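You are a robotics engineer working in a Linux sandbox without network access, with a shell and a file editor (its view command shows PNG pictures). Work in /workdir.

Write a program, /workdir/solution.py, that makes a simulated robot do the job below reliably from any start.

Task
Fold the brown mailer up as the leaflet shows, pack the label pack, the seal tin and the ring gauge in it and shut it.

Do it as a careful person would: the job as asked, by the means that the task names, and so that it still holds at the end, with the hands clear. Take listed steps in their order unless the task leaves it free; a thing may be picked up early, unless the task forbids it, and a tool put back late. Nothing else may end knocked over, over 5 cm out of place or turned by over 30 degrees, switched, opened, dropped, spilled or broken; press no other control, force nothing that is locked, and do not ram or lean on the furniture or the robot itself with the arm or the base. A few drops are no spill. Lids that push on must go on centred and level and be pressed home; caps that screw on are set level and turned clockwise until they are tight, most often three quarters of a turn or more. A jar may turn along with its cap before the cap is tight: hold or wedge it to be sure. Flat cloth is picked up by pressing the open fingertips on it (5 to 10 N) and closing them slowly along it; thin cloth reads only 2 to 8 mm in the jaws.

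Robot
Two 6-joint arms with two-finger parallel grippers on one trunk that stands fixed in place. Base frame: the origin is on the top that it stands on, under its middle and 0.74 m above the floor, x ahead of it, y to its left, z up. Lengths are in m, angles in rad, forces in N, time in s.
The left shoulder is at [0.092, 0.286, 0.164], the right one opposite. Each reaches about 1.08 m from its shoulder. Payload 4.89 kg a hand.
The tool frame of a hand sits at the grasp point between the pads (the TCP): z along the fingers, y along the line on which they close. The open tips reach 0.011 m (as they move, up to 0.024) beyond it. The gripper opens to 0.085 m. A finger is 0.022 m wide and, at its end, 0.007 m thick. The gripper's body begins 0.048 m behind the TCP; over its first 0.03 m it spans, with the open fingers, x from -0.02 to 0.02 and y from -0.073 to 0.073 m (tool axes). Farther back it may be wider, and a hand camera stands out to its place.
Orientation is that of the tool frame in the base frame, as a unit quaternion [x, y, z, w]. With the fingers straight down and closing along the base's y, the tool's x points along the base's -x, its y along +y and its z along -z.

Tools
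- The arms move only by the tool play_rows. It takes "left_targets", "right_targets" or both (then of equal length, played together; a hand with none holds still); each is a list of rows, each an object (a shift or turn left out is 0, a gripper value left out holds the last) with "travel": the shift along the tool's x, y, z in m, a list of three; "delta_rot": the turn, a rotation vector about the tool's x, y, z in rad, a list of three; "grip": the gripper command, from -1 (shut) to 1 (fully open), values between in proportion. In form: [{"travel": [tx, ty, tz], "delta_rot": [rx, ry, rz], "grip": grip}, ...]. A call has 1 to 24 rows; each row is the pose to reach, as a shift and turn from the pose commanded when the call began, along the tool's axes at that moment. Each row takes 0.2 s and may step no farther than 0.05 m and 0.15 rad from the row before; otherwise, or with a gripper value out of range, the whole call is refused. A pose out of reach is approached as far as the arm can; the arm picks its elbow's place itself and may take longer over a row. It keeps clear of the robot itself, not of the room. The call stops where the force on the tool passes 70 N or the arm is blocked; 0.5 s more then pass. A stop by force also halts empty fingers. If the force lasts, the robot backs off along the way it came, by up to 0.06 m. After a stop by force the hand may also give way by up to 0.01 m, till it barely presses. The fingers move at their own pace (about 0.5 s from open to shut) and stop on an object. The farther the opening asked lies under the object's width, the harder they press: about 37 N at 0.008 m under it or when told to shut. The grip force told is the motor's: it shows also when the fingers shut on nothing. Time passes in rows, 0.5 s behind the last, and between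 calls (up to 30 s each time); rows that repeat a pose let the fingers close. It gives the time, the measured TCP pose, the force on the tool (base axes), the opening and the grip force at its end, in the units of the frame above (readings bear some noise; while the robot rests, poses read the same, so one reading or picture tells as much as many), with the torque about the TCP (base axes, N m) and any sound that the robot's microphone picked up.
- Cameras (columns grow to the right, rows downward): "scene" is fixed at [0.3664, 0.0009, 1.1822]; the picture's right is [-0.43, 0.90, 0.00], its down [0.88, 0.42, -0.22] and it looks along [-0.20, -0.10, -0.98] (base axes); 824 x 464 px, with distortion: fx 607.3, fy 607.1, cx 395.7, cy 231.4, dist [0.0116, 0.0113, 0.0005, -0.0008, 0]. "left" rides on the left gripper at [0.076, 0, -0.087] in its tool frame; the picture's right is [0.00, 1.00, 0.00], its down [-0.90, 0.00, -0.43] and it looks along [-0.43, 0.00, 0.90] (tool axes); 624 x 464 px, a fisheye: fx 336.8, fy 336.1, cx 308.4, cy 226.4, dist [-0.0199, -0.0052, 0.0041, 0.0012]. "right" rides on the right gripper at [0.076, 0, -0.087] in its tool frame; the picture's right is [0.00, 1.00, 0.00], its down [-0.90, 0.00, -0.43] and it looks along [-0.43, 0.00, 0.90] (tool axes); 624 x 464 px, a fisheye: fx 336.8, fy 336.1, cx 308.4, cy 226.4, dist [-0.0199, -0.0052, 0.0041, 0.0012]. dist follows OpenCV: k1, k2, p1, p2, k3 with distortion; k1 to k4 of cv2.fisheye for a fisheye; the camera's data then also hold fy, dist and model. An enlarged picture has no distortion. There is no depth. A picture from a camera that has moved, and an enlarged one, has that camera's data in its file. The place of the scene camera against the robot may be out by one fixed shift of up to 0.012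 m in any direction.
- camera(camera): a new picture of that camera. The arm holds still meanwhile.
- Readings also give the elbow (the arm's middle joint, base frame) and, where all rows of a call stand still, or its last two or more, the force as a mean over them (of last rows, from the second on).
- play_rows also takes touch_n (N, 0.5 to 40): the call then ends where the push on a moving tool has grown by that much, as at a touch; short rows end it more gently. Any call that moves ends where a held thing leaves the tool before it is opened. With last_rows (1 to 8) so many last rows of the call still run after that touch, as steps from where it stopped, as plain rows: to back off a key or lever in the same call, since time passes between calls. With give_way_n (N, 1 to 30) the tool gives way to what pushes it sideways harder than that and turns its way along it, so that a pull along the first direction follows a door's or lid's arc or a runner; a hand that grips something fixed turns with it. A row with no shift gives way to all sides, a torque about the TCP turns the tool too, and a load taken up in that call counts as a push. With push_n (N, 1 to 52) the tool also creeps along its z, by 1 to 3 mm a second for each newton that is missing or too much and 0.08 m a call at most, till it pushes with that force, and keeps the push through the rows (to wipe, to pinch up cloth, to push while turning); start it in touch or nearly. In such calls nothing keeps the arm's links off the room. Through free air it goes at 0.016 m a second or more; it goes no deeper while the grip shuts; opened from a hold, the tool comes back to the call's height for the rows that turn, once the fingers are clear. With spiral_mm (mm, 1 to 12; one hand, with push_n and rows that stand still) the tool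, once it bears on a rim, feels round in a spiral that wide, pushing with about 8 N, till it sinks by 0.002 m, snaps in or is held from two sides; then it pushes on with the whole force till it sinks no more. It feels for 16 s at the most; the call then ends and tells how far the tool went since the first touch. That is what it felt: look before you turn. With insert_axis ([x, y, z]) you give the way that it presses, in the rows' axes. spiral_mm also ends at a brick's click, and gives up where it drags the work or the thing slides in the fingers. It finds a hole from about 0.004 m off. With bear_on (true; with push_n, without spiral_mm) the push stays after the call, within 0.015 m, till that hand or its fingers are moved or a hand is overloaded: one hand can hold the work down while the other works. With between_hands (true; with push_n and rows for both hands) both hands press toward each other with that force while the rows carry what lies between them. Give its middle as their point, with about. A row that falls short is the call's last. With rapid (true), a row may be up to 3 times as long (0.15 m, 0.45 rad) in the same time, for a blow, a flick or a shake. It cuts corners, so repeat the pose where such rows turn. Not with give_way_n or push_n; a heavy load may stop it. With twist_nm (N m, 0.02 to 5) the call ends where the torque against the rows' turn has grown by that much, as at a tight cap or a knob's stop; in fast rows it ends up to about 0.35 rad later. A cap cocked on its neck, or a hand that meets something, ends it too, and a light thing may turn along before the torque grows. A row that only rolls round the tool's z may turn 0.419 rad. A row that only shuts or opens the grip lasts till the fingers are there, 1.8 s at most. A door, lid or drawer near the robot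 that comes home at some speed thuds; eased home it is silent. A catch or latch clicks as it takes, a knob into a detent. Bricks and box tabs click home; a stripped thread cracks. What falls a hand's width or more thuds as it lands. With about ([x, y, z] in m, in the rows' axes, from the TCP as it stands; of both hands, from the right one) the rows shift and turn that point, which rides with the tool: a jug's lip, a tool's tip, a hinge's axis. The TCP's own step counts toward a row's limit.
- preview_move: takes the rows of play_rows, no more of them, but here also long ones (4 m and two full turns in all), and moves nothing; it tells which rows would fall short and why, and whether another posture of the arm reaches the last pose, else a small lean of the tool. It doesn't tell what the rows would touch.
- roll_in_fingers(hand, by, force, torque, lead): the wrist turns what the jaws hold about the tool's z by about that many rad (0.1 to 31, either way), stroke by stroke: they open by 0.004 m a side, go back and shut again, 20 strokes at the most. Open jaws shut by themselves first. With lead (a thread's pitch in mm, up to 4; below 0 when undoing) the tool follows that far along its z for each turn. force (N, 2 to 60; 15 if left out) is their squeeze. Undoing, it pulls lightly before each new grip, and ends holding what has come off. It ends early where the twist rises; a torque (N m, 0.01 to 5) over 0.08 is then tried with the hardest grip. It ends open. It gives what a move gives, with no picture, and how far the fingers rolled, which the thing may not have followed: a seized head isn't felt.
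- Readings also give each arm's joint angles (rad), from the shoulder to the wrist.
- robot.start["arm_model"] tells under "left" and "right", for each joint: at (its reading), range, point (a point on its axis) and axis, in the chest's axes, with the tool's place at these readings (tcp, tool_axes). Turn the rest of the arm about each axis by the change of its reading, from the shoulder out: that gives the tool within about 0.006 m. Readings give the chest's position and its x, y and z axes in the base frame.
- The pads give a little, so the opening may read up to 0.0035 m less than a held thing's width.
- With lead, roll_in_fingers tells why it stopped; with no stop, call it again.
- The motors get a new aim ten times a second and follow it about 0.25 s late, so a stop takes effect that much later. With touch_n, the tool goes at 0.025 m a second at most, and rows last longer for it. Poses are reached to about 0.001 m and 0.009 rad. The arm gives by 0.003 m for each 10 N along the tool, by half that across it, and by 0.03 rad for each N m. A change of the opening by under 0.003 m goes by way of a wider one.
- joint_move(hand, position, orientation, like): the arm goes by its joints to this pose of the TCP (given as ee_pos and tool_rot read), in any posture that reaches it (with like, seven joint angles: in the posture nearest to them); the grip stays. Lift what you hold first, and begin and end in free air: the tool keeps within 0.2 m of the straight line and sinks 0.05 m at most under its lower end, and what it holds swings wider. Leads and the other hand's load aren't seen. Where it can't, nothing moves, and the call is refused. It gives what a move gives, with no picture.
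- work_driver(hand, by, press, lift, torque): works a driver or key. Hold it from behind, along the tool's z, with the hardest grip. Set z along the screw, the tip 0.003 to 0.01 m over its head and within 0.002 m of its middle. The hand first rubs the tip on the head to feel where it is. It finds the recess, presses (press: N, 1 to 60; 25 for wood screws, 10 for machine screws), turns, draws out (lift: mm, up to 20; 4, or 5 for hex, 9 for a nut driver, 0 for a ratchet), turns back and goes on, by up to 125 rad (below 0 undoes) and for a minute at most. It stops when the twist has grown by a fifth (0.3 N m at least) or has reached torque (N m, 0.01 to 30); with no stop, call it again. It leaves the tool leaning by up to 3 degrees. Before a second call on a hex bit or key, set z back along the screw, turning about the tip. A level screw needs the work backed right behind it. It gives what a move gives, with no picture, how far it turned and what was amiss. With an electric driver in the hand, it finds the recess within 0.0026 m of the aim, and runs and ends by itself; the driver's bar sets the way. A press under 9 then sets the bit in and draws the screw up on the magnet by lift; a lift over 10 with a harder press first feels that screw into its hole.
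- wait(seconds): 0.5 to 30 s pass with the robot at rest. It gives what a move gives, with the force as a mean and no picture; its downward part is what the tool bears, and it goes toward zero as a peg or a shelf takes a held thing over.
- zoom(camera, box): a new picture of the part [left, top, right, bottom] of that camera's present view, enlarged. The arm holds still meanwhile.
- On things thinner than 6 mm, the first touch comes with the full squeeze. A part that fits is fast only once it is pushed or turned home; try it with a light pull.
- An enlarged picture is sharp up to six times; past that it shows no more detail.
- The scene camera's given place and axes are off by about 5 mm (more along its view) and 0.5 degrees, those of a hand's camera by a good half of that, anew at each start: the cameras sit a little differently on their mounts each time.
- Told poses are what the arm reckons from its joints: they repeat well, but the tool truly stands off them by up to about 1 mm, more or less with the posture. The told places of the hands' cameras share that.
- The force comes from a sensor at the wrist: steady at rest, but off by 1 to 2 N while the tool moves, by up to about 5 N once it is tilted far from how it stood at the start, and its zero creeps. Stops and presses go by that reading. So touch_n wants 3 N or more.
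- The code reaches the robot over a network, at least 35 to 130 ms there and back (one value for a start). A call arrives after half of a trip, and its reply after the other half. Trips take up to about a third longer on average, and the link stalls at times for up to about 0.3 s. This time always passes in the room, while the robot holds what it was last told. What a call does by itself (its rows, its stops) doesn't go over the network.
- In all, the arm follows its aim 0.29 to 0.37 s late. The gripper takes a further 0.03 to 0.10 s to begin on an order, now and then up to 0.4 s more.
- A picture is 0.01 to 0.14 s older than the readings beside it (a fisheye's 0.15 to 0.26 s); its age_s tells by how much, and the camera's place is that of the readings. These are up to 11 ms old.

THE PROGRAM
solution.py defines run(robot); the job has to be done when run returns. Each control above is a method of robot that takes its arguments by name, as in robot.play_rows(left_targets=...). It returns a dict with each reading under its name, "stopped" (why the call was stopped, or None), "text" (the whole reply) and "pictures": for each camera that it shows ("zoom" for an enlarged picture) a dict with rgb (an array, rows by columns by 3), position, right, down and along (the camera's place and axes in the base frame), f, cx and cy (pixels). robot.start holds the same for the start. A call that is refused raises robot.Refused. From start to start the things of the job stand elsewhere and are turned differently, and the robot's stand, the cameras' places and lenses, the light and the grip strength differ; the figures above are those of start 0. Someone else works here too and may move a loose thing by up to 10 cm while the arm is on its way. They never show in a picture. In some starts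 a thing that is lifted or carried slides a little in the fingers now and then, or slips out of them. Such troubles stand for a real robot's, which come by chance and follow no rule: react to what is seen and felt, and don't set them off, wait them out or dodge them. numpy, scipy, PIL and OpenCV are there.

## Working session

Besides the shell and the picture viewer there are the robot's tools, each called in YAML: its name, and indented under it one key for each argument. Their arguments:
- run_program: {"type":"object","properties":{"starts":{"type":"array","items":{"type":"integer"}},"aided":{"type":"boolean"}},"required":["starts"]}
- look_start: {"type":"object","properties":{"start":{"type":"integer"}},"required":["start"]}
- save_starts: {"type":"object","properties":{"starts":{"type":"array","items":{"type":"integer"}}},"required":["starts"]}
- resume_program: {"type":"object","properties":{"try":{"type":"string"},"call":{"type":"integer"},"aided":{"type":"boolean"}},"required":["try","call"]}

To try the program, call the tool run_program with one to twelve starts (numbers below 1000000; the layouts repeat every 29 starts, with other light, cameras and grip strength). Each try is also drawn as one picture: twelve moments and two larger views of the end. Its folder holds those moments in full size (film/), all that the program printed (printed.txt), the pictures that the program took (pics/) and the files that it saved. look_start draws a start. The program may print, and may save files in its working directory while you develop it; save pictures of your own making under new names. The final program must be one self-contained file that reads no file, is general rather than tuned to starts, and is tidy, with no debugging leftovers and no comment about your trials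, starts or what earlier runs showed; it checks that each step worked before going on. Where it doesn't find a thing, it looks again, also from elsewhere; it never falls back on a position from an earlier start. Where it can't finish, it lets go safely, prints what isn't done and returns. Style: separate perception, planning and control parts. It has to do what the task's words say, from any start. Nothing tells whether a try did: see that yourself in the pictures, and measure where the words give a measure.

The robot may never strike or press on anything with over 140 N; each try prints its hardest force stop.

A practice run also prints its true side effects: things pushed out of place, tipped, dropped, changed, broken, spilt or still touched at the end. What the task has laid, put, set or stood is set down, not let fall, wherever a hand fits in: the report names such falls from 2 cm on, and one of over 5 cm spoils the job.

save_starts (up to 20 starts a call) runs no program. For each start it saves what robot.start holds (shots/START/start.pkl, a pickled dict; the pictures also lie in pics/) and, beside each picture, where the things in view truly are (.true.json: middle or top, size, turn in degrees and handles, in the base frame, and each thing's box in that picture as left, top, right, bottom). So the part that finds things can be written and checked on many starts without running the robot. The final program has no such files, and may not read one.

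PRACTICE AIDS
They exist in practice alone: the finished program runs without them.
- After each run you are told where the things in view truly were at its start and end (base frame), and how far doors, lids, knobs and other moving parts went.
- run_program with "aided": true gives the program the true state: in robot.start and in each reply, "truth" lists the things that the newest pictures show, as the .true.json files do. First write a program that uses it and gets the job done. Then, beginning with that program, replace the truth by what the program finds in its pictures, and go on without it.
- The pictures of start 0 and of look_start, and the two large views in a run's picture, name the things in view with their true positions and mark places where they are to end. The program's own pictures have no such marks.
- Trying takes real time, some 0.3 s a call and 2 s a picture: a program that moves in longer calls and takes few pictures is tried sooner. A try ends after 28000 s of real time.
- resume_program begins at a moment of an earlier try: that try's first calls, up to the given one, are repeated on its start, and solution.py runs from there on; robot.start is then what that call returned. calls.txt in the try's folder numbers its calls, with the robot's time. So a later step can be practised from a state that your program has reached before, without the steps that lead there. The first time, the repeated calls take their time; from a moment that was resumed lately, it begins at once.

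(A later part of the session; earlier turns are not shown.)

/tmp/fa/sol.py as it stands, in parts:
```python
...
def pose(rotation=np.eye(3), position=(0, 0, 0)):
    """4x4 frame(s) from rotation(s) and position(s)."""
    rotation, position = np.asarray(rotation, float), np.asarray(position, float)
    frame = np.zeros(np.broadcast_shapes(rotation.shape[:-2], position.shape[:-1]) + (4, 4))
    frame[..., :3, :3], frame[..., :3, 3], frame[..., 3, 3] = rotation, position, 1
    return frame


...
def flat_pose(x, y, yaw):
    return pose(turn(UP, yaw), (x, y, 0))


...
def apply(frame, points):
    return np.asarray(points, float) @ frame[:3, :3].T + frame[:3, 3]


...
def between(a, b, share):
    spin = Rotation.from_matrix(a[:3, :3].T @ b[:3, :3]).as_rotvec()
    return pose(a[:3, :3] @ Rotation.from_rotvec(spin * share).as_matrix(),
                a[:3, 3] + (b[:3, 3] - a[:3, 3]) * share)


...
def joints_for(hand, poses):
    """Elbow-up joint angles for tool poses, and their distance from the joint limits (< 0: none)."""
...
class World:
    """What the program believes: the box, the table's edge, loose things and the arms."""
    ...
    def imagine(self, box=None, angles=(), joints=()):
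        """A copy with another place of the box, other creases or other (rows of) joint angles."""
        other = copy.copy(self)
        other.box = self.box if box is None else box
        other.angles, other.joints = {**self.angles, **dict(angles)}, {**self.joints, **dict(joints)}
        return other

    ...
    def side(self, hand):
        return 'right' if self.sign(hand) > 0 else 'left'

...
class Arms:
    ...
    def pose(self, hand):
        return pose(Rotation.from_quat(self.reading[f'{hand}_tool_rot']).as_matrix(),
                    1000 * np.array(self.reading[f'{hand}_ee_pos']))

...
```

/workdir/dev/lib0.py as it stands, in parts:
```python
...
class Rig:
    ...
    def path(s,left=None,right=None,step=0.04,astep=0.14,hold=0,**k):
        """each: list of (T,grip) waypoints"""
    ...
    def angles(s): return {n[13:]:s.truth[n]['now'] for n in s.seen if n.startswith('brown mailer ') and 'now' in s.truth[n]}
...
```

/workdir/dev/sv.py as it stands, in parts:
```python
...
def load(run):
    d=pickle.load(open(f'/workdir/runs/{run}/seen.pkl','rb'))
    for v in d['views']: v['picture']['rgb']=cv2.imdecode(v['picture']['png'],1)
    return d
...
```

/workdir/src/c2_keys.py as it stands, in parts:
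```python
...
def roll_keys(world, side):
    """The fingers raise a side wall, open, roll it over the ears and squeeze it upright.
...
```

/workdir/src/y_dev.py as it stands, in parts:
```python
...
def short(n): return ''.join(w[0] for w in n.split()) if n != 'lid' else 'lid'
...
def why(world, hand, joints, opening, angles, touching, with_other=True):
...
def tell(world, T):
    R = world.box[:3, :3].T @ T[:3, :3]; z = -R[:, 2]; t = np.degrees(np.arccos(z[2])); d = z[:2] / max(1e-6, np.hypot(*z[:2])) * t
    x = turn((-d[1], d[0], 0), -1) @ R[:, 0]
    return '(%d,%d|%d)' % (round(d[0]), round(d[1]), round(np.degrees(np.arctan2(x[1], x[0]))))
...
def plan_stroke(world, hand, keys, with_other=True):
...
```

```bash
cd /workdir && for s in 37 38 45; do echo "#### $s"; awk '/^== .*folding the left outer|^== .*folding the right outer/{p=1} /^== .*packing/{p=0} p' runs/043_start$s/printed.txt | cut -c1-170 | grep -v '^ *$' | grep -v 'down F[^=]*$' | sed 's/F \[[^ ]*\] \[[^ ]*\]//'; done
```

```text
#### 37
== 10 folding the left outer wall 176
182 449s tipped  fw=89 low=53 box [-41   0  82] 0 56
  see track [-0.7  0.1] -0.3 0.86 low 27/26 fw 81/85 bw 77/76
191 465s after  fw=85 bw=76 low=26
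== 11 locking the left outer wall 191
196 481s upright  bw=88 lid=0 box [ 0 -5  2] 0 0
199 493s rolling  low=90 lwt=93 liw=10 box [ 2 -7  2] 0 1
  # 200 play_rows stopped in row 12 (right hand): the held thing left the tool; the commanded pose is now the measured one
201 498s rolled  lwt=79 liw=101 box [ 0 -7  2] 0 0
202 499s pinch 9.5   box [ 0 -7  2] 0 0
  # 206 play_rows heard: click, click
  see track [-0.7 -0.8] -0.7 0.83 low 90/90 bw 86/87 lid 3/1
217 526s after  liw=99 box [1 1 2] 1 1
== 12 folding the right outer wall 217
223 547s tipped  fw=88 rbe=84 box [42  1 82] 1 55
  see track [-0.2  0.2] -0.7 0.83 row 25/25 fw 89/89 bw 87/87
232 563s after  rbe=81 row=25
== 13 locking the right outer wall 232
237 577s upright  lid=3 box [-1 -8  2] 0 0
240 590s rolling  bw=85 tf=3 rbe=90 rlw=84 row=90 rwt=92 riw=10 box [ -2 -16   2] 0 0
241 593s rolled  bw=84 lid=5 rfe=90 rlw=50 rwt=72 riw=108 box [  0 -15   2] 1 0
  # 242 play_rows stopped in row 1 (left hand): the held thing left the tool; the commanded pose is now the measured one
243 595s pinch 9.5  rwt=77 riw=103 box [  0 -15   2] 1 0
247 601s down  tf=2 box [  0 -15   2] 1 0
  see track [ 0.2 -0.7] -0.5 0.84 row 92/90 bw 83/84 lid 4/1
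261 629s pinch 9.5  rlw=64 rwt=80 riw=101 box [0 2 4] 0 2
  # 266 play_rows heard: click, click
  see track [-0.1 -0.4] -0.4 0.81 row 91/90 bw 82/83 lid 3/0
278 661s upright  lid=7 lwt=80 riw=99 box [  0 -13   2] -1 1
281 675s rolling  rlw=91 box [  0 -10   2] 0 0
282 678s rolled  lid=32 tf=-8 rlw=85 box [-4 -3 17] 1 13
283 680s pinch 10.4   box [-4 -3 16] 1 13
  see track [-0.1 -0.1] -0.6 0.82 row 92/90 bw 83/83 lid 16/16
303 723s upright  lid=22 tf=-4 rlw=83 box [ -1 -11   2] 0 0
307 739s rolling  rlw=121 box [ -1 -11   2] 0 0
308 742s rolled  lid=32 tf=-8 rlw=85 box [-1 -5  9] 1 5
309 744s pinch 9.5   box [-1 -5  9] 1 5
312 748s down  tf=-10 box [-3 -4  5] 0 3
  see track [-0.1 -1. ] -0.2 0.83 row 92/90 bw 82/83 lid 17/16
325 776s after  lid=16 tf=-4
== 14 sliding the mailer 325
325 776s after  
#### 38
== 10 folding the left outer wall 172
178 461s tipped  fw=89 bw=74 low=54 box [-42   0  81] 0 56
  see track [ 0.8 -0.9] -0.7 0.92 low 28/27 fw 80/86 bw 73/75
187 478s after  fw=86 low=27
== 11 locking the left outer wall 187
192 494s upright  bw=91
195 506s rolling  bw=87 tf=4 low=25 box [  5 -14   4] 0 2
196 509s rolled  lfe=90 lbe=89 box [  4 -14   4] 0 1
197 510s pinch 3.2   box [  0 -14   2] 0 1
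200 515s down  bw=89 lid=-2 box [  0 -14   2] 0 0
202 518s down  bw=92 lid=-7 tf=7 box [  0 -14   2] 0 0
  see track [1.4 0.5] -0.2 0.92 low 24/25 bw 83/84 lid 2/1
218 552s upright  lid=1 tf=1
221 565s rolling  bw=91 low=90 lwt=93 liw=10 box [ 0 -2  2] 0 0
222 568s rolled  lwt=69 liw=109
223 570s pinch 9.1  
227 576s down  lwt=71 box [ 0 -2  2] 0 0
  see track [1.2 0.1] -0.4 0.88 low 90/90 bw 90/91 lid 4/2
243 610s upright  lid=3 lwt=74 liw=105 box [-2 -1  2] 0 0
246 625s rolling  
  # 247 play_rows heard: click, click
247 628s rolled  lwt=80 liw=100
248 629s pinch 9.7  
  see track [ 1.1 -0.2] -0.8 0.91 low 90/90 bw 90/91 lid 3/1
269 674s upright   box [-2 -2  2] 0 0
272 688s rolling   box [-2 -3  2] 0 0
273 691s rolled   box [-1 -3  2] 0 0
274 693s pinch 9.1   box [-1 -3  2] 0 0
  see track [ 0.7 -0.1] -0.5 0.92 low 90/90 bw 90/91 lid 4/1
290 725s after  
== 12 folding the right outer wall 290
296 747s tipped  fw=89 lid=1 row=53 rwt=2 box [40  0 82] 0 56
  see track [0.9 0.1] -0.5 0.93 row 27/26 fw 91/89 bw 90/91
306 765s after  row=26
== 13 locking the right outer wall 306
311 778s upright   box [-1 -2  2] 0 0
314 790s rolling  row=90 rwt=93 riw=10 box [-3 -3  2] -1 0
315 794s rolled  rfe=90 rbe=90 rwt=70 riw=106 box [ 1 -2  2] 0 1
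316 795s pinch 9.7  riw=110 box [ 0 -2  3] 0 0
319 800s down  rwt=72 riw=108 box [-1 -2  2] 0 0
  # 320 play_rows heard: click, click
320 802s down  rwt=80 riw=100 box [-1 -2  2] 0 0
  see track [ 0.9 -0.1] -0.4 0.95 row 91/90 bw 89/91 lid 4/1
336 835s upright  lid=2 box [-2 -3  2] 0 0
339 850s rolling   box [-2 -3  2] 0 0
340 853s rolled   box [-1 -3  2] 0 0
341 854s pinch 9.7   box [ 0 -3  2] 0 0
  see track [1.1 1.6] -0.3 0.95 row 92/90 bw 90/91 lid 4/1
357 887s after  riw=98 box [-1 -2  2] 0 0
== 14 sliding the mailer 357
357 887s after   box [-1 -2  2] 0 0
#### 45
== 11 folding the left outer wall 188
194 471s tipped  fw=89 low=54 box [-42   0  81] 0 56
  see track [ 1.7 -0.5] 0.0 0.95 low 27/26 fw 83/85 bw 75/75
203 488s after  fw=85 low=26 box [-2  0  2] 0 0
== 12 locking the left outer wall 203
208 503s upright  bw=91 box [-2 -2  2] 0 0
211 515s rolling  bw=79 lid=8 tf=5 llw=-4 box [ 13 -27   7] 0 3
212 518s rolled  lbe=74 box [ 12 -27   6] 0 3
213 520s pinch 3.1  bw=82 lid=4 lbe=89 box [ -1 -22   2] 0 1
218 528s down  fw=83 bw=92 lid=-10 tf=7 lfe=90 box [  1 -20   2] 1 0
  see track [ 2.1 -0. ] 0.1 0.90 low 21/20 bw 83/83 lid 2/1
238 571s upright  lid=1 tf=1 lfe=92 low=20 box [-2 -1  2] 0 0
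241 584s rolling  bw=86 tf=4 low=90 lwt=73 liw=19 box [  4 -15   3] 0 1
  # 242 play_rows stopped in row 12 (right hand): the held thing left the tool; the commanded pose is now the measured one
244 590s rolled  lid=3 lfe=90 lwt=82 liw=86 box [ -1 -14   2] 0 0
245 592s pinch 17.9   box [ -1 -14   2] 0 0
246 594s up 17.6  liw=88 box [ -1 -13   2] 0 0
locking the left outer wall: the side wall sticks
  see track [ 1.5 -0.3] 0.2 0.87 low 89/90 bw 82/83 lid 3/1
262 629s upright  bw=90 tf=1 lwt=46 liw=60 box [-2 -5  2] 0 0
265 644s rolling  lfe=86 low=48 lwt=67 liw=50 box [-1 -5  2] 0 0
266 647s rolled  bw=87 lid=5 lfe=96 lbe=130 low=52 lwt=85 liw=29 box [  6 -10   4] 1 2
267 652s pinch 72.5   box [  5 -10   4] 1 1
268 654s up 66.9  lfe=100 lbe=129 low=53 box [  5 -10   4] 1 1
locking the left outer wall: the side wall sticks
  see track [1.8 0.5] -0.3 0.78 low 40/39 bw 81/81 lid 3/1 cpu 4
locking the left outer wall: the right hand has no room at pose 11 of 18
  see track [ 1.8 -0.6] -0.6 0.85 low 40/39 bw 80/81 lid 4/1
286 691s after  bw=81 lid=1 lfe=78 lbe=91 low=39 lwt=60 liw=23 box [-2  1  2] 0 0
Giving up: locking the left outer wall did not work. Not done: fold the mailer up; pack the label pack; pack the seal tin; pack the ring gauge; shut the mailer
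MB 212 cpu 59
BRIEF 5:stmx0 12:ltlowx4 last 12 locking the left outer wall
```

```bash
cd /workdir && cat dev/st.py; cat > /tmp/d3.py <<'E'
import sys; sys.path.insert(0,'/workdir/dev')
from st import *
import st
g=plan_stroke.__globals__; g['WHY']=True
for run,n,hand in (('043_start30',10,'right'),('043_start30',12,'left'),('043_start37',13,'left'),('043_start38',11,'right'),('043_start45',12,'right'),('043_start31',11,'right'),('043_start33',10,'right'),('043_start40',11,'right')):
    s=pickle.load(open(f'/workdir/runs/{run}/states.pkl','rb'))[n]; w=World(); w.__dict__.update(s['world'])
    print(run,n,np.round(w.box[:2,3]),{short(k):round(v) for k,v in w.angles.items() if abs(v)>1})
    up=w.imagine(angles={'back wall':91}); keys=roll_keys(up,w.side(hand))
    try: poses=plan_stroke(up,hand,keys,False)[1]
    except Failed as e: continue
    for k in range(len(keys)-1):
        T=np.array([between(poses[k],poses[k+1],f) for f in (0,.5)]); c=why(up,hand,joints_for(hand,T)[0],keys[k].opening,{**up.angles,**keys[k].angles},keys[k].touching,False)
        d={a:round(float(v.min()),1) for a,v in c.items() if v.min()<3}
        if d: print('   ',k,d,end='')
    print()
E
python3 /tmp/d3.py 2>&1 | cut -c1-260
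```

```text
"""load the solution and a saved state: from st import *; job=state('038_start5',19)"""
import sys,os,pickle; sys.path.insert(0,'/workdir/dev'); os.environ['OMP_NUM_THREADS']='1'
from fake import *
g=load_solution(); g['FAKE']=True; g['WHY']=True; globals().update({k:v for k,v in g.items() if not k.startswith('__')})
def state(run,n):
    S=pickle.load(open(f'/workdir/runs/{run}/states.pkl','rb'))[n]
    g['Eyes']=g['TruthEyes']; F=Fake(g,int(run.split('start')[1])%29); job=g['Job'](g['Spy'](F)); g['restore'](job,S); job.arms.note(F.state); return job
def ang(w): return {g['short'](k):round(v) for k,v in w.angles.items()}
043_start30 10 [342.  -1.] {'fw': 80, 'bw': 75, 'lid': -2, 'lfe': 94, 'lbe': 92, 'low': 28, 'liw': -1, 'rfe': 93, 'rbe': 89, 'row': 1, 'riw': -2}
  plan right 18.5 (-15,-5|90) (-10,-5|90) (-5,-5|90) (0,-5|90) (0,-10|90) (0,-15|90) (0,-20|90) (0,-25|90)

043_start30 12 [341.   1.] {'fw': 87, 'bw': 91, 'lid': -3, 'tf': -2, 'lfe': 90, 'lbe': 90, 'low': 90, 'lwt': 81, 'liw': 99, 'rfe': 93, 'rbe': 90, 'rlw': 12, 'row': 27}
  plan left 17.4 (15,-5|90) (10,-5|90) (5,-5|90) (0,-5|90) (0,-10|90) (0,-15|90) (0,-20|90) (0,-25|90)
    9 {'tf': 2.9}
043_start37 13 [342.   1.] {'fw': 89, 'bw': 87, 'lid': 2, 'tf': -2, 'lfe': 90, 'lbe': 90, 'low': 90, 'lwt': 81, 'liw': 99, 'rfe': 93, 'rbe': 82, 'rlw': 1, 'row': 25}
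  plan left 19.1 (15,-5|90) (10,-5|90) (5,-5|90) (0,-5|90) (0,-10|90) (0,-15|90) (0,-20|90) (0,-25|90)

043_start38 11 [337.  -0.] {'fw': 80, 'bw': 73, 'lid': 2, 'lfe': 93, 'lbe': 93, 'low': 28, 'rfe': 90, 'rbe': 94, 'rlw': -2, 'row': 3, 'riw': -5}
  plan right 29.5 (-15,-5|90) (-10,-5|90) (-5,-5|90) (0,-5|90) (0,-10|90) (0,-15|90) (0,-20|90) (0,-25|90)
    9 {'tf': 1.0}    10 {'tf': 2.0}    11 {'tf': 2.6}
043_start45 12 [371.  -0.] {'fw': 83, 'bw': 75, 'lid': 2, 'tf': -1, 'lfe': 90, 'lbe': 92, 'low': 27, 'rfe': 91, 'rbe': 91, 'rlw': -1, 'row': 1, 'riw': -2}
  plan right 22.2 (-15,-5|90) (-10,-5|90) (-5,-5|90) (0,-5|90) (0,-10|90) (0,-15|90) (0,-20|90) (0,-25|90)
    9 {'tf': 2.4}
043_start31 11 [344.  -1.] {'fw': 82, 'bw': 73, 'lid': 2, 'lfe': 92, 'lbe': 91, 'low': 29, 'liw': -2, 'rfe': 90, 'rbe': 93, 'riw': -1}
  plan right 30.5 (-15,-5|90) (-10,-5|90) (-5,-5|90) (0,-5|90) (0,-10|90) (0,-15|90) (0,-20|90) (0,-25|90)
    9 {'tf': 1.0}    10 {'tf': 1.9}    11 {'tf': 2.4}
043_start33 10 [342.  -0.] {'fw': 83, 'bw': 69, 'lid': 4, 'lfe': 93, 'lbe': 92, 'llw': 1, 'low': 29, 'liw': -3, 'rfe': 90, 'rbe': 93, 'row': 3, 'riw': -5}
  why the right hand has no room at pose 11 of 18 {'left outer wall': 90, 'left wall top': 52.0, 'left inner wall': 13.0} reachable 12
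     (0,-25|-90) {}
     (0,-20|-90) {}
     (0,-15|-90) {}
043_start40 11 [342.  -1.] {'fw': 81, 'bw': 74, 'lid': 2, 'lfe': 90, 'lbe': 91, 'low': 28, 'liw': -1, 'rfe': 91, 'rbe': 93, 'row': 1, 'riw': -1}
  plan right 29.6 (-15,-5|90) (-10,-5|90) (-5,-5|90) (0,-5|90) (0,-10|90) (0,-15|90) (0,-20|90) (0,-25|90)
    9 {'tf': 1.0}    10 {'tf': 2.0}    11 {'tf': 2.5}
```

```bash
cd /workdir && cat > /tmp/d3.py <<'E'
import sys; sys.path.insert(0,'/workdir/dev')
from st import *
s=pickle.load(open(f'/workdir/runs/043_start30/states.pkl','rb'))[10]; w=World(); w.__dict__.update(s['world']); hand='right'
up=w.imagine(angles={'back wall':91}); keys=roll_keys(up,w.side(hand))
poses=plan_stroke(up,hand,keys,False)[1]
for T,k in zip(poses,keys): L=np.linalg.inv(w.box)@T; print(np.round(apply(L,(0,0,0))),np.round(apply(L,(78,0,-97))),round(k.opening),tell(w,T))
for x in (311,342,370):
  for y in (-40,0,40):
    up=up.imagine(flat_pose(x,y,90)); keys=roll_keys(up,'left')
    print(x,y,[int(np.degrees(joints_for(hand,up.box@pose(k.rotations,k.places))[0][-3,5])) for k in keys])
E
python3 /tmp/d3.py 2>&1 | cut -c1-260
```

```text
  plan right 18.5 (-15,-5|90) (-10,-5|90) (-5,-5|90) (0,-5|90) (0,-10|90) (0,-15|90) (0,-20|90) (0,-25|90)
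[-244.   -1.   54.] [-269.   68.  154.] 0 (-15,-5|90)
[-225.   -2.   61.] [-251.   68.  161.] 0 (-15,-5|90)
[-212.   -2.   81.] [-238.   68.  182.] 0 (-15,-5|90)
[-195.   -2.  100.] [-221.   68.  200.] 0 (-15,-5|90)
[-183.   -2.  114.] [-201.   68.  216.] 16 (-10,-5|90)
[-169.   -2.  125.] [-178.   68.  228.] 32 (-5,-5|90)
[-154.   -2.  132.] [-154.   68.  235.] 48 (0,-5|90)
[-137.   -1.  131.] [-137.   59.  240.] 64 (0,-10|90)
[-120.   -7.  137.] [-120.   44.  251.] 64 (0,-15|90)
[-101.   -8.  129.] [-101.   32.  247.] 64 (0,-20|90)
[-85.  -9. 114.] [-85.  20. 235.] 64 (0,-25|90)
[-75.  -9.  93.] [-75.  20. 214.] 64 (0,-25|90)
[-72.  -9.  79.] [-72.  20. 200.] 64 (0,-25|90)
[-69. -11.  68.] [-69.  19. 189.] 53 (0,-25|90)
[-72. -11.  51.] [-72.  19. 172.] 46 (0,-25|90)
[-79. -12.  42.] [-79.  18. 163.] 34 (0,-25|90)
[-85. -12.  43.] [-85.  18. 164.] 21 (0,-25|90)
[-90. -12.  49.] [-90.  17. 170.] 10 (0,-25|90)
311 -40 [165, 170, 173, 176, -176, -169, -162, -159, -157, -154, -152, -151, -150, -150, -150, -151, -152, -153]
311 0 [174, 178, -178, -174, -168, -162, -156, -154, -151, -149, -147, -146, -146, -145, -146, -146, -147, -148]
311 40 [-176, -172, -170, -166, -161, -156, -150, -148, -146, -144, -143, -142, -141, -141, -141, -142, -143, -143]
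342 -40 [167, 171, 173, 177, -176, -170, -164, -161, -159, -156, -154, -153, -152, -152, -152, -153, -154, -155]
342 0 [175, 178, -178, -175, -169, -163, -158, -156, -153, -151, -149, -148, -148, -147, -148, -149, -149, -150]
342 40 [-176, -173, -171, -168, -162, -157, -153, -150, -149, -147, -145, -144, -144, -143, -144, -144, -145, -146]
370 -40 [168, 171, 174, 177, -176, -171, -165, -162, -160, -158, -156, -154, -154, -154, -154, -155, -156, -156]
370 0 [175, 179, -178, -175, -170, -164, -159, -157, -155, -153, -151, -150, -150, -149, -150, -150, -151, -152]
370 40 [-177, -174, -171, -169, -164, -159, -154, -152, -150, -148, -147, -146, -146, -145, -146, -146, -147, -147]
```

```bash
cd /workdir; wc -l src/*.py; ls runs | tail -5
```

```text
   338 src/a_model.py
   424 src/b_perception.py
   249 src/c2_keys.py
   217 src/c_plan.py
   133 src/d_control.py
   617 src/e_job.py
   197 src/y_dev.py
    19 src/z_run.py
  2194 total
043_start38
043_start39
043_start40
043_start45
043_start53
```

```bash
cd /workdir; cat src/a_model.py
```

```text
"""Fold the mailer, pack the three things in it and shut it.

Lengths are in mm and angles in degrees, except for joint angles and at the robot's interface.
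The box frame lies under the middle of the mailer's floor: X to the box's right, Y towards the lid.
The parts of this file: models, perception, planning, control, the job.
"""
import contextlib
import copy
import itertools
import re
from collections import namedtuple

import cv2
import numpy as np
from scipy.optimize import least_squares
from scipy.sparse.csgraph import dijkstra
from scipy.spatial.transform import Rotation

# ======================================================================================
# Models: frames, the card, the arms
# ======================================================================================

HANDS = ('left', 'right')
OTHER = {'left': 'right', 'right': 'left'}
SIDES = {'left': -1, 'right': 1}
UP = np.array([0.0, 0.0, 1.0])


class Failed(Exception):
    """A step could not be planned or did not work."""


class Blocked(Failed):
    """An arm cannot get where it should."""


class Slipped(Failed):
    """A thing is not in the fingers."""


def pose(rotation=np.eye(3), position=(0, 0, 0)):
    """4x4 frame(s) from rotation(s) and position(s)."""
    rotation, position = np.asarray(rotation, float), np.asarray(position, float)
    frame = np.zeros(np.broadcast_shapes(rotation.shape[:-2], position.shape[:-1]) + (4, 4))
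    frame[..., :3, :3], frame[..., :3, 3], frame[..., 3, 3] = rotation, position, 1
    return frame


def turn(axis, angle):
    return Rotation.from_rotvec(np.radians(angle) * np.asarray(axis, float)).as_matrix()


def turn_about(point, axis, angle):
    spin = turn(axis, angle)
    return pose(spin, point - spin @ np.asarray(point, float))


def flat_pose(x, y, yaw):
    return pose(turn(UP, yaw), (x, y, 0))


def yaw_of(frame):
    return np.degrees(np.arctan2(frame[1, 0], frame[0, 0]))


def apply(frame, points):
    return np.asarray(points, float) @ frame[:3, :3].T + frame[:3, 3]


def shifted(frame, by):
    return pose(frame[..., :3, :3], frame[..., :3, 3] + by)


def apart(a, b):
    """Distance and angle (rad) between two frames."""
    return np.linalg.norm(a[:3, 3] - b[:3, 3]), Rotation.from_matrix(a[:3, :3].T @ b[:3, :3]).magnitude()


def between(a, b, share):
    spin = Rotation.from_matrix(a[:3, :3].T @ b[:3, :3]).as_rotvec()
    return pose(a[:3, :3] @ Rotation.from_rotvec(spin * share).as_matrix(),
                a[:3, 3] + (b[:3, 3] - a[:3, 3]) * share)


# ---- the card ----

CARD = 3.0
Panel = namedtuple('Panel', 'parent out hinge outline')  # out: from the hinge to the free edge


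def rectangle(x0, x1, y0, y1):
    return [(x0, y0), (x1, y0), (x1, y1), (x0, y1)]


def cut_panels():
    """The blank as it lies flat, each panel after its parent."""
    panels = {
        'floor': (None, (0, 0), 0, rectangle(-93.3, 93.3, -56.5, 56.5)),
        'front wall': ('floor', (0, -1), 56.5, rectangle(-90, 90, -123, -56.5)),
        'back wall': ('floor', (0, 1), 56.5, rectangle(-90, 90, 56.5, 123.5)),
        'lid': ('back wall', (0, 1), 123.5, rectangle(-82, 82, 123.5, 233)),
        'tuck flap': ('lid', (0, 1), 233, [(-77, 233), (77, 233), (77, 273), (71.1, 287.1), (57, 293),
                                           (-57, 293), (-71.1, 287.1), (-77, 273)]),
    }
    ear = np.array([(90, 59.5), (141.5, 59.5), (141.5, 105), (118, 119), (90, 121)])
    wing = [(82, 126), (104, 131), (122, 143), (134, 158), (139.5, 172), (139.5, 205), (82, 226)]
    for side, sign in SIDES.items():
        for name, parent, hinge, outline in (
                ('front ear', 'front wall', 90, ear * (1, -1)),
                ('back ear', 'back wall', 90, ear),
                ('lid wing', 'lid', 82, wing),
                ('outer wall', 'floor', 93.3, rectangle(93.3, 160.3, -57.5, 57.5)),
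                ('wall top', f'{side} outer wall', 160.3, rectangle(160.3, 167.1, -54, 54)),
                ('inner wall', f'{side} wall top', 167.1, rectangle(167.1, 231, -51, 51))):
            panels[f'{side} {name}'] = (parent, (sign, 0), hinge, np.array(outline) * (sign, 1))
    return {name: Panel(parent, np.array([*out, 0.0]), hinge, np.array(outline, float))
            for name, (parent, out, hinge, outline) in panels.items()}


def edge_lines(outline):
    """Outward normals and offsets of a convex outline's edges."""
    run = np.roll(outline, -1, 0) - outline
    normals = run[:, ::-1] * (1, -1) / np.linalg.norm(run, axis=1)[:, None]
    normals *= np.sign(((outline - outline.mean(0)) * normals).sum(1))[:, None]
    return normals, (normals * outline).sum(1)


PANELS = cut_panels()
EDGES = {name: edge_lines(panel.outline) for name, panel in PANELS.items()}


def family(crease):
    """A panel and all that hangs on it."""
    names = [crease]
    for name, panel in PANELS.items():
        if panel.parent in names:
            names.append(name)
    return tuple(names)


def folded(name, angle):
    panel = PANELS[name]
    return turn_about(panel.out * panel.hinge + UP * CARD / 2, np.cross(panel.out, UP), angle)


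def panel_frames(angles):
    """For each panel, the frame that takes its points on the flat blank to the box frame."""
    frames = {'floor': np.eye(4)}
    for name, panel in PANELS.items():
        if panel.parent:
            frames[name] = frames[panel.parent] @ folded(name, angles.get(name, 0))
    return frames


def rest_angle(fold, held=True):
    """Where a crease springs back to from this fold, at once or after being held."""
    return max(0.0, (0.63 if held else 0.53) * (fold - 8))


# ---- the things to pack ----

SIZES = {'label pack': (85, 52), 'seal tin': (52, 52), 'ring gauge': (53, 53)}
THING_HEIGHT = 16.0


def thing_spheres(name):
    """A thing as spheres in its own frame, which lies under its middle with x along its length."""
    length, width = SIZES[name]
    if length == width:
        rim = np.exp(1j * np.radians(np.arange(0, 360, 30))) * (width / 2 - 7)
        spots = zip(rim.real, rim.imag)
    else:
        spots = itertools.product(np.linspace(-1, 1, 7) * (length / 2 - 7), np.linspace(-1, 1, 4) * (width / 2 - 7))
    return np.array([(x, y, THING_HEIGHT / 2, THING_HEIGHT / 2) for x, y in spots])


# ---- the arms: the right one is the mirror image of the left ----

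SHOULDER = np.array([60.0, 420.0, 164.0])
JOINT_LOW = np.array([-2.967, -1.658, 0.035, -1.152, -2.967, -3.054])
JOINT_HIGH = np.array([2.967, 1.955, 2.862, 4.765, 2.967, 3.054])
UPPER_ARM, FOREARM, WRIST_DROP, WRIST_OFFSET, TOOL_LENGTH = 425.0, 392.0, 100.0, 134.0, 242.0
MIRROR = {'left': np.array([1.0, 1, 1]), 'right': np.array([1.0, -1, 1])}
MAX_OPENING = 85.0
CAMERA_MOUNT = pose(turn((0, 1, 0), -25.5) @ turn(UP, 90), (76, 0, -87))  # axes: right, down, along


def arm_points(hand, joints):
    """Joint places and link directions for rows of joint angles."""
    q = np.atleast_2d(joints).T[..., None]
    out = np.cos(q[0]) * (1, 0, 0) - np.sin(q[0]) * (0, 1, 0)
    side = np.cross(UP, out)
    upper = np.sin(q[1]) * out + np.cos(q[1]) * UP
    fore = np.sin(q[1] + q[2]) * out + np.cos(q[1] + q[2]) * UP
    drop = np.cos(q[1] + q[2] - q[3]) * out - np.sin(q[1] + q[2] - q[3]) * UP
    z = -np.cos(q[4]) * side - np.sin(q[4]) * np.cross(drop, side)
    x = -np.cos(q[5]) * drop + np.sin(q[5]) * np.cross(z, drop)
    elbow = SHOULDER + UPPER_ARM * upper - 7 * side
    wrist1 = elbow + FOREARM * fore
    wrist2 = wrist1 - (WRIST_OFFSET - 7) * side
    wrist3 = wrist2 + WRIST_DROP * drop
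    points = dict(base=SHOULDER + 0 * side, side=side, upper=upper, fore=fore, drop=drop, z=z, x=x,
                  shoulder=SHOULDER - 138 * side, elbow=elbow, wrist1=wrist1, wrist2=wrist2,
                  wrist3=wrist3, tcp=wrist3 + TOOL_LENGTH * z)
    points = {name: value * MIRROR[hand] for name, value in points.items()}
    points['y'] = np.cross(points['z'], points['x'])
    return points


def tool_poses(hand, joints):
    p = arm_points(hand, joints)
    return pose(np.stack([p['x'], p['y'], p['z']], -1), p['tcp'])


def joints_for(hand, poses):
    """Elbow-up joint angles for tool poses, and their distance from the joint limits (< 0: none)."""
    poses = np.reshape(poses, (-1, 4, 4))
    x, z, tcp = (poses[:, :3, i] * MIRROR[hand] for i in (0, 2, 3))
    wrist = tcp - TOOL_LENGTH * z - SHOULDER
    radius = np.hypot(wrist[:, 0], wrist[:, 1])
    pan = -np.arctan2(wrist[:, 1], wrist[:, 0]) - np.arcsin(np.clip(WRIST_OFFSET / radius, -1, 1))
    pan = (pan + np.pi) % (2 * np.pi) - np.pi
    out = np.stack([np.cos(pan), -np.sin(pan), 0 * pan], 1)
    side = np.cross(UP, out)
    swing = np.arccos(np.clip(-(z * side).sum(1), -0.9999, 0.9999))
    drop = np.cross(z, side) / np.sin(swing)[:, None]
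    reach = wrist - WRIST_DROP * drop
    ahead, above = (reach * out).sum(1), reach[:, 2]
    cosine = (ahead ** 2 + above ** 2 - UPPER_ARM ** 2 - FOREARM ** 2) / (2 * UPPER_ARM * FOREARM)
    elbow = np.arccos(np.clip(cosine, -1, 1))
    lift = np.arctan2(ahead, above) - np.arctan2(FOREARM * np.sin(elbow), UPPER_ARM + FOREARM * np.cos(elbow))
    pitch = (lift + elbow - np.arctan2(-drop[:, 2], (drop * out).sum(1)) + 1.335) % (2 * np.pi) - 1.335
    roll = np.arctan2((x * np.cross(z, drop)).sum(1), -(x * drop).sum(1))
    joints = np.stack([pan, lift, elbow, pitch, swing, roll], 1)
    room = np.minimum(joints - JOINT_LOW, JOINT_HIGH - joints).min(1)
    room = np.minimum(room, np.sin(swing) - 0.25)
    return joints, np.where((radius > WRIST_OFFSET + 5) & (abs(cosine) < 1), room, -1)


def arm_capsules(p):
    """The links as capsules (starts, ends, radii), from the base to the hand."""
    side, x, y, z, tcp = p['side'], p['x'], p['y'], p['z'], p['tcp']
    starts, ends, radii = zip(
        (p['base'] - 100 * UP, p['base'] + 20 * UP, 60),
        (p['shoulder'] - 20 * side, p['shoulder'] + 100 * side, 60),
        (p['shoulder'], p['shoulder'] + 400 * p['upper'], 50),
        (p['elbow'] - 140 * side, p['elbow'] - 20 * side, 55),
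        (p['elbow'] + 10 * p['fore'], p['wrist1'], 38),
        (p['wrist1'] + 20 * side, p['wrist1'] - 120 * side, 40),
        (p['wrist2'] - 10 * p['drop'], p['wrist2'] + 110 * p['drop'], 40),
        (p['wrist3'] - 20 * z, p['wrist3'] + 80 * z, 40),
        (tcp - 150 * z, tcp - 100 * z, 40),
        (tcp - 65 * z - 45 * y, tcp - 65 * z + 45 * y, 20),
        (tcp - 40 * z, tcp + 12 * z, 13),
        (tcp - 100 * z + 76 * x, tcp - 115 * z + 40 * x, 18),
        (tcp - 98 * z - 40 * x, tcp - 110 * z - 40 * x, 20))
    return np.stack(starts, 1), np.stack(ends, 1), np.array(radii, float)


MAST = (np.array([[(0, 0, -20), (-70, 0, 95), (-3, 0, 100), (-68, 0, 400.0)]]),
        np.array([[(0, 0, 30), (45, 0, 95), (-68, 0, 400), (-170, 0, 760.0)]]), np.array([50, 30, 20, 20.0]))
OWN_PAIRS = np.array([(i, j) for i in range(5) for j in range(i + 4, 13)]).T


def tip_reach(opening):
    """How far the fingertips stand beyond the TCP."""
    return np.sqrt(57.15 ** 2 - (opening / 2 - 5) ** 2) - 32.8


def hand_spheres(opening):
    """The hand as spheres in the tool frame: rows of x, y, z, radius."""
    half, tip = opening / 2, tip_reach(opening)
    inner = np.array([half + 7.7, tip - 44.3])
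    outer = inner + (17.9, -6.5)
    swing = np.arccos((half - 5) / 57.15) - 0.855
    knuckle = (30.6, -83.5) + 31.7 * np.array([np.cos(swing - 0.12), np.sin(swing - 0.12)])
    finger = [(x, half + 3.5, tip - depth, 4.5) for x in (-6.5, 0, 6.5) for depth in (4.5, 13, 22, 32)]
    finger += [(0, half + 7, tip - depth, 6.5) for depth in (13, 23, 33)]
    finger += [(x, *point, 7) for x in (-6.5, 6.5) for point in np.linspace(outer, knuckle, 4)]
    finger += [(x, *point, 7) for x in (-12, 12) for point in np.linspace(inner, (12.7, -77), 4)]
    finger += [(0, *(inner + outer) / 2 + (0, 5), 9), (0, *(knuckle + (30.6, -83.5)) / 2, 12)]
    body = [(0, y, -84, 20) for y in (-20, 0, 20)] + [(0, 0, z, 39) for z in (-118, -150, -185, -220, -255)]
    body += [(78, y, -97, 16) for y in (-8, 8)] + [(50, 0, -112, 16), (-39, 0, -98, 19), (-39, 0, -120, 19)]
    return np.vstack([finger, np.array(finger) * (1, -1, 1, 1), body])


SHUT_TIP = np.array([(x * a, y * b, z) for x, y, z in ((11, 5.7, 24), (7, 12.7, 17.7))
                     for a in (-1, 1) for b in (-1, 1)])


class World:
    """What the program believes: the box, the table's edge, loose things and the arms."""

    def __init__(self):
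        self.box = None
        self.angles = dict.fromkeys(PANELS, 0.0)
        self.locked = set()
        self.table_edge = np.inf
        self.things = {}
        self.loads = {}
        self.joints = {}
        self.opening = {}

    def imagine(self, box=None, angles=(), joints=()):
        """A copy with another place of the box, other creases or other (rows of) joint angles."""
        other = copy.copy(self)
        other.box = self.box if box is None else box
        other.angles, other.joints = {**self.angles, **dict(angles)}, {**self.joints, **dict(joints)}
        return other

    def tipped(self, crease, angle, angles=()):
        """A copy in which a panel still lies flat, and the floor is tipped up about the crease to it."""
        return self.imagine(self.box @ folded(crease, -angle), {crease: angle, **dict(angles)})

    def sweep(self, crease, angles):
        return [self.imagine(angles={crease: angle}) for angle in angles]

    def passing(self, hand, poses):
        """A copy in which an arm fills all the room that it takes on its way through some poses."""
        return self.imagine(joints={hand: joints_for(hand, np.array(poses))[0]})

    def along(self, direction):
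        """A direction of the box frame in the base frame."""
        return self.box[:3, :3] @ np.asarray(direction, float)

    def sign(self, hand):
        """+1 for the arm on the box's right, -1 for the other."""
        return 1 if self.box[1, 0] * MIRROR[hand][1] > 0 else -1

    def side(self, hand):
        return 'right' if self.sign(hand) > 0 else 'left'

    def is_packed(self, name):
        return name in self.things and all(abs(apply(np.linalg.inv(self.box), self.things[name][:3, 3]))
                                           < (85, 55, 55))

    def frame(self, panel):
        return self.box @ panel_frames(self.angles)[panel]
```

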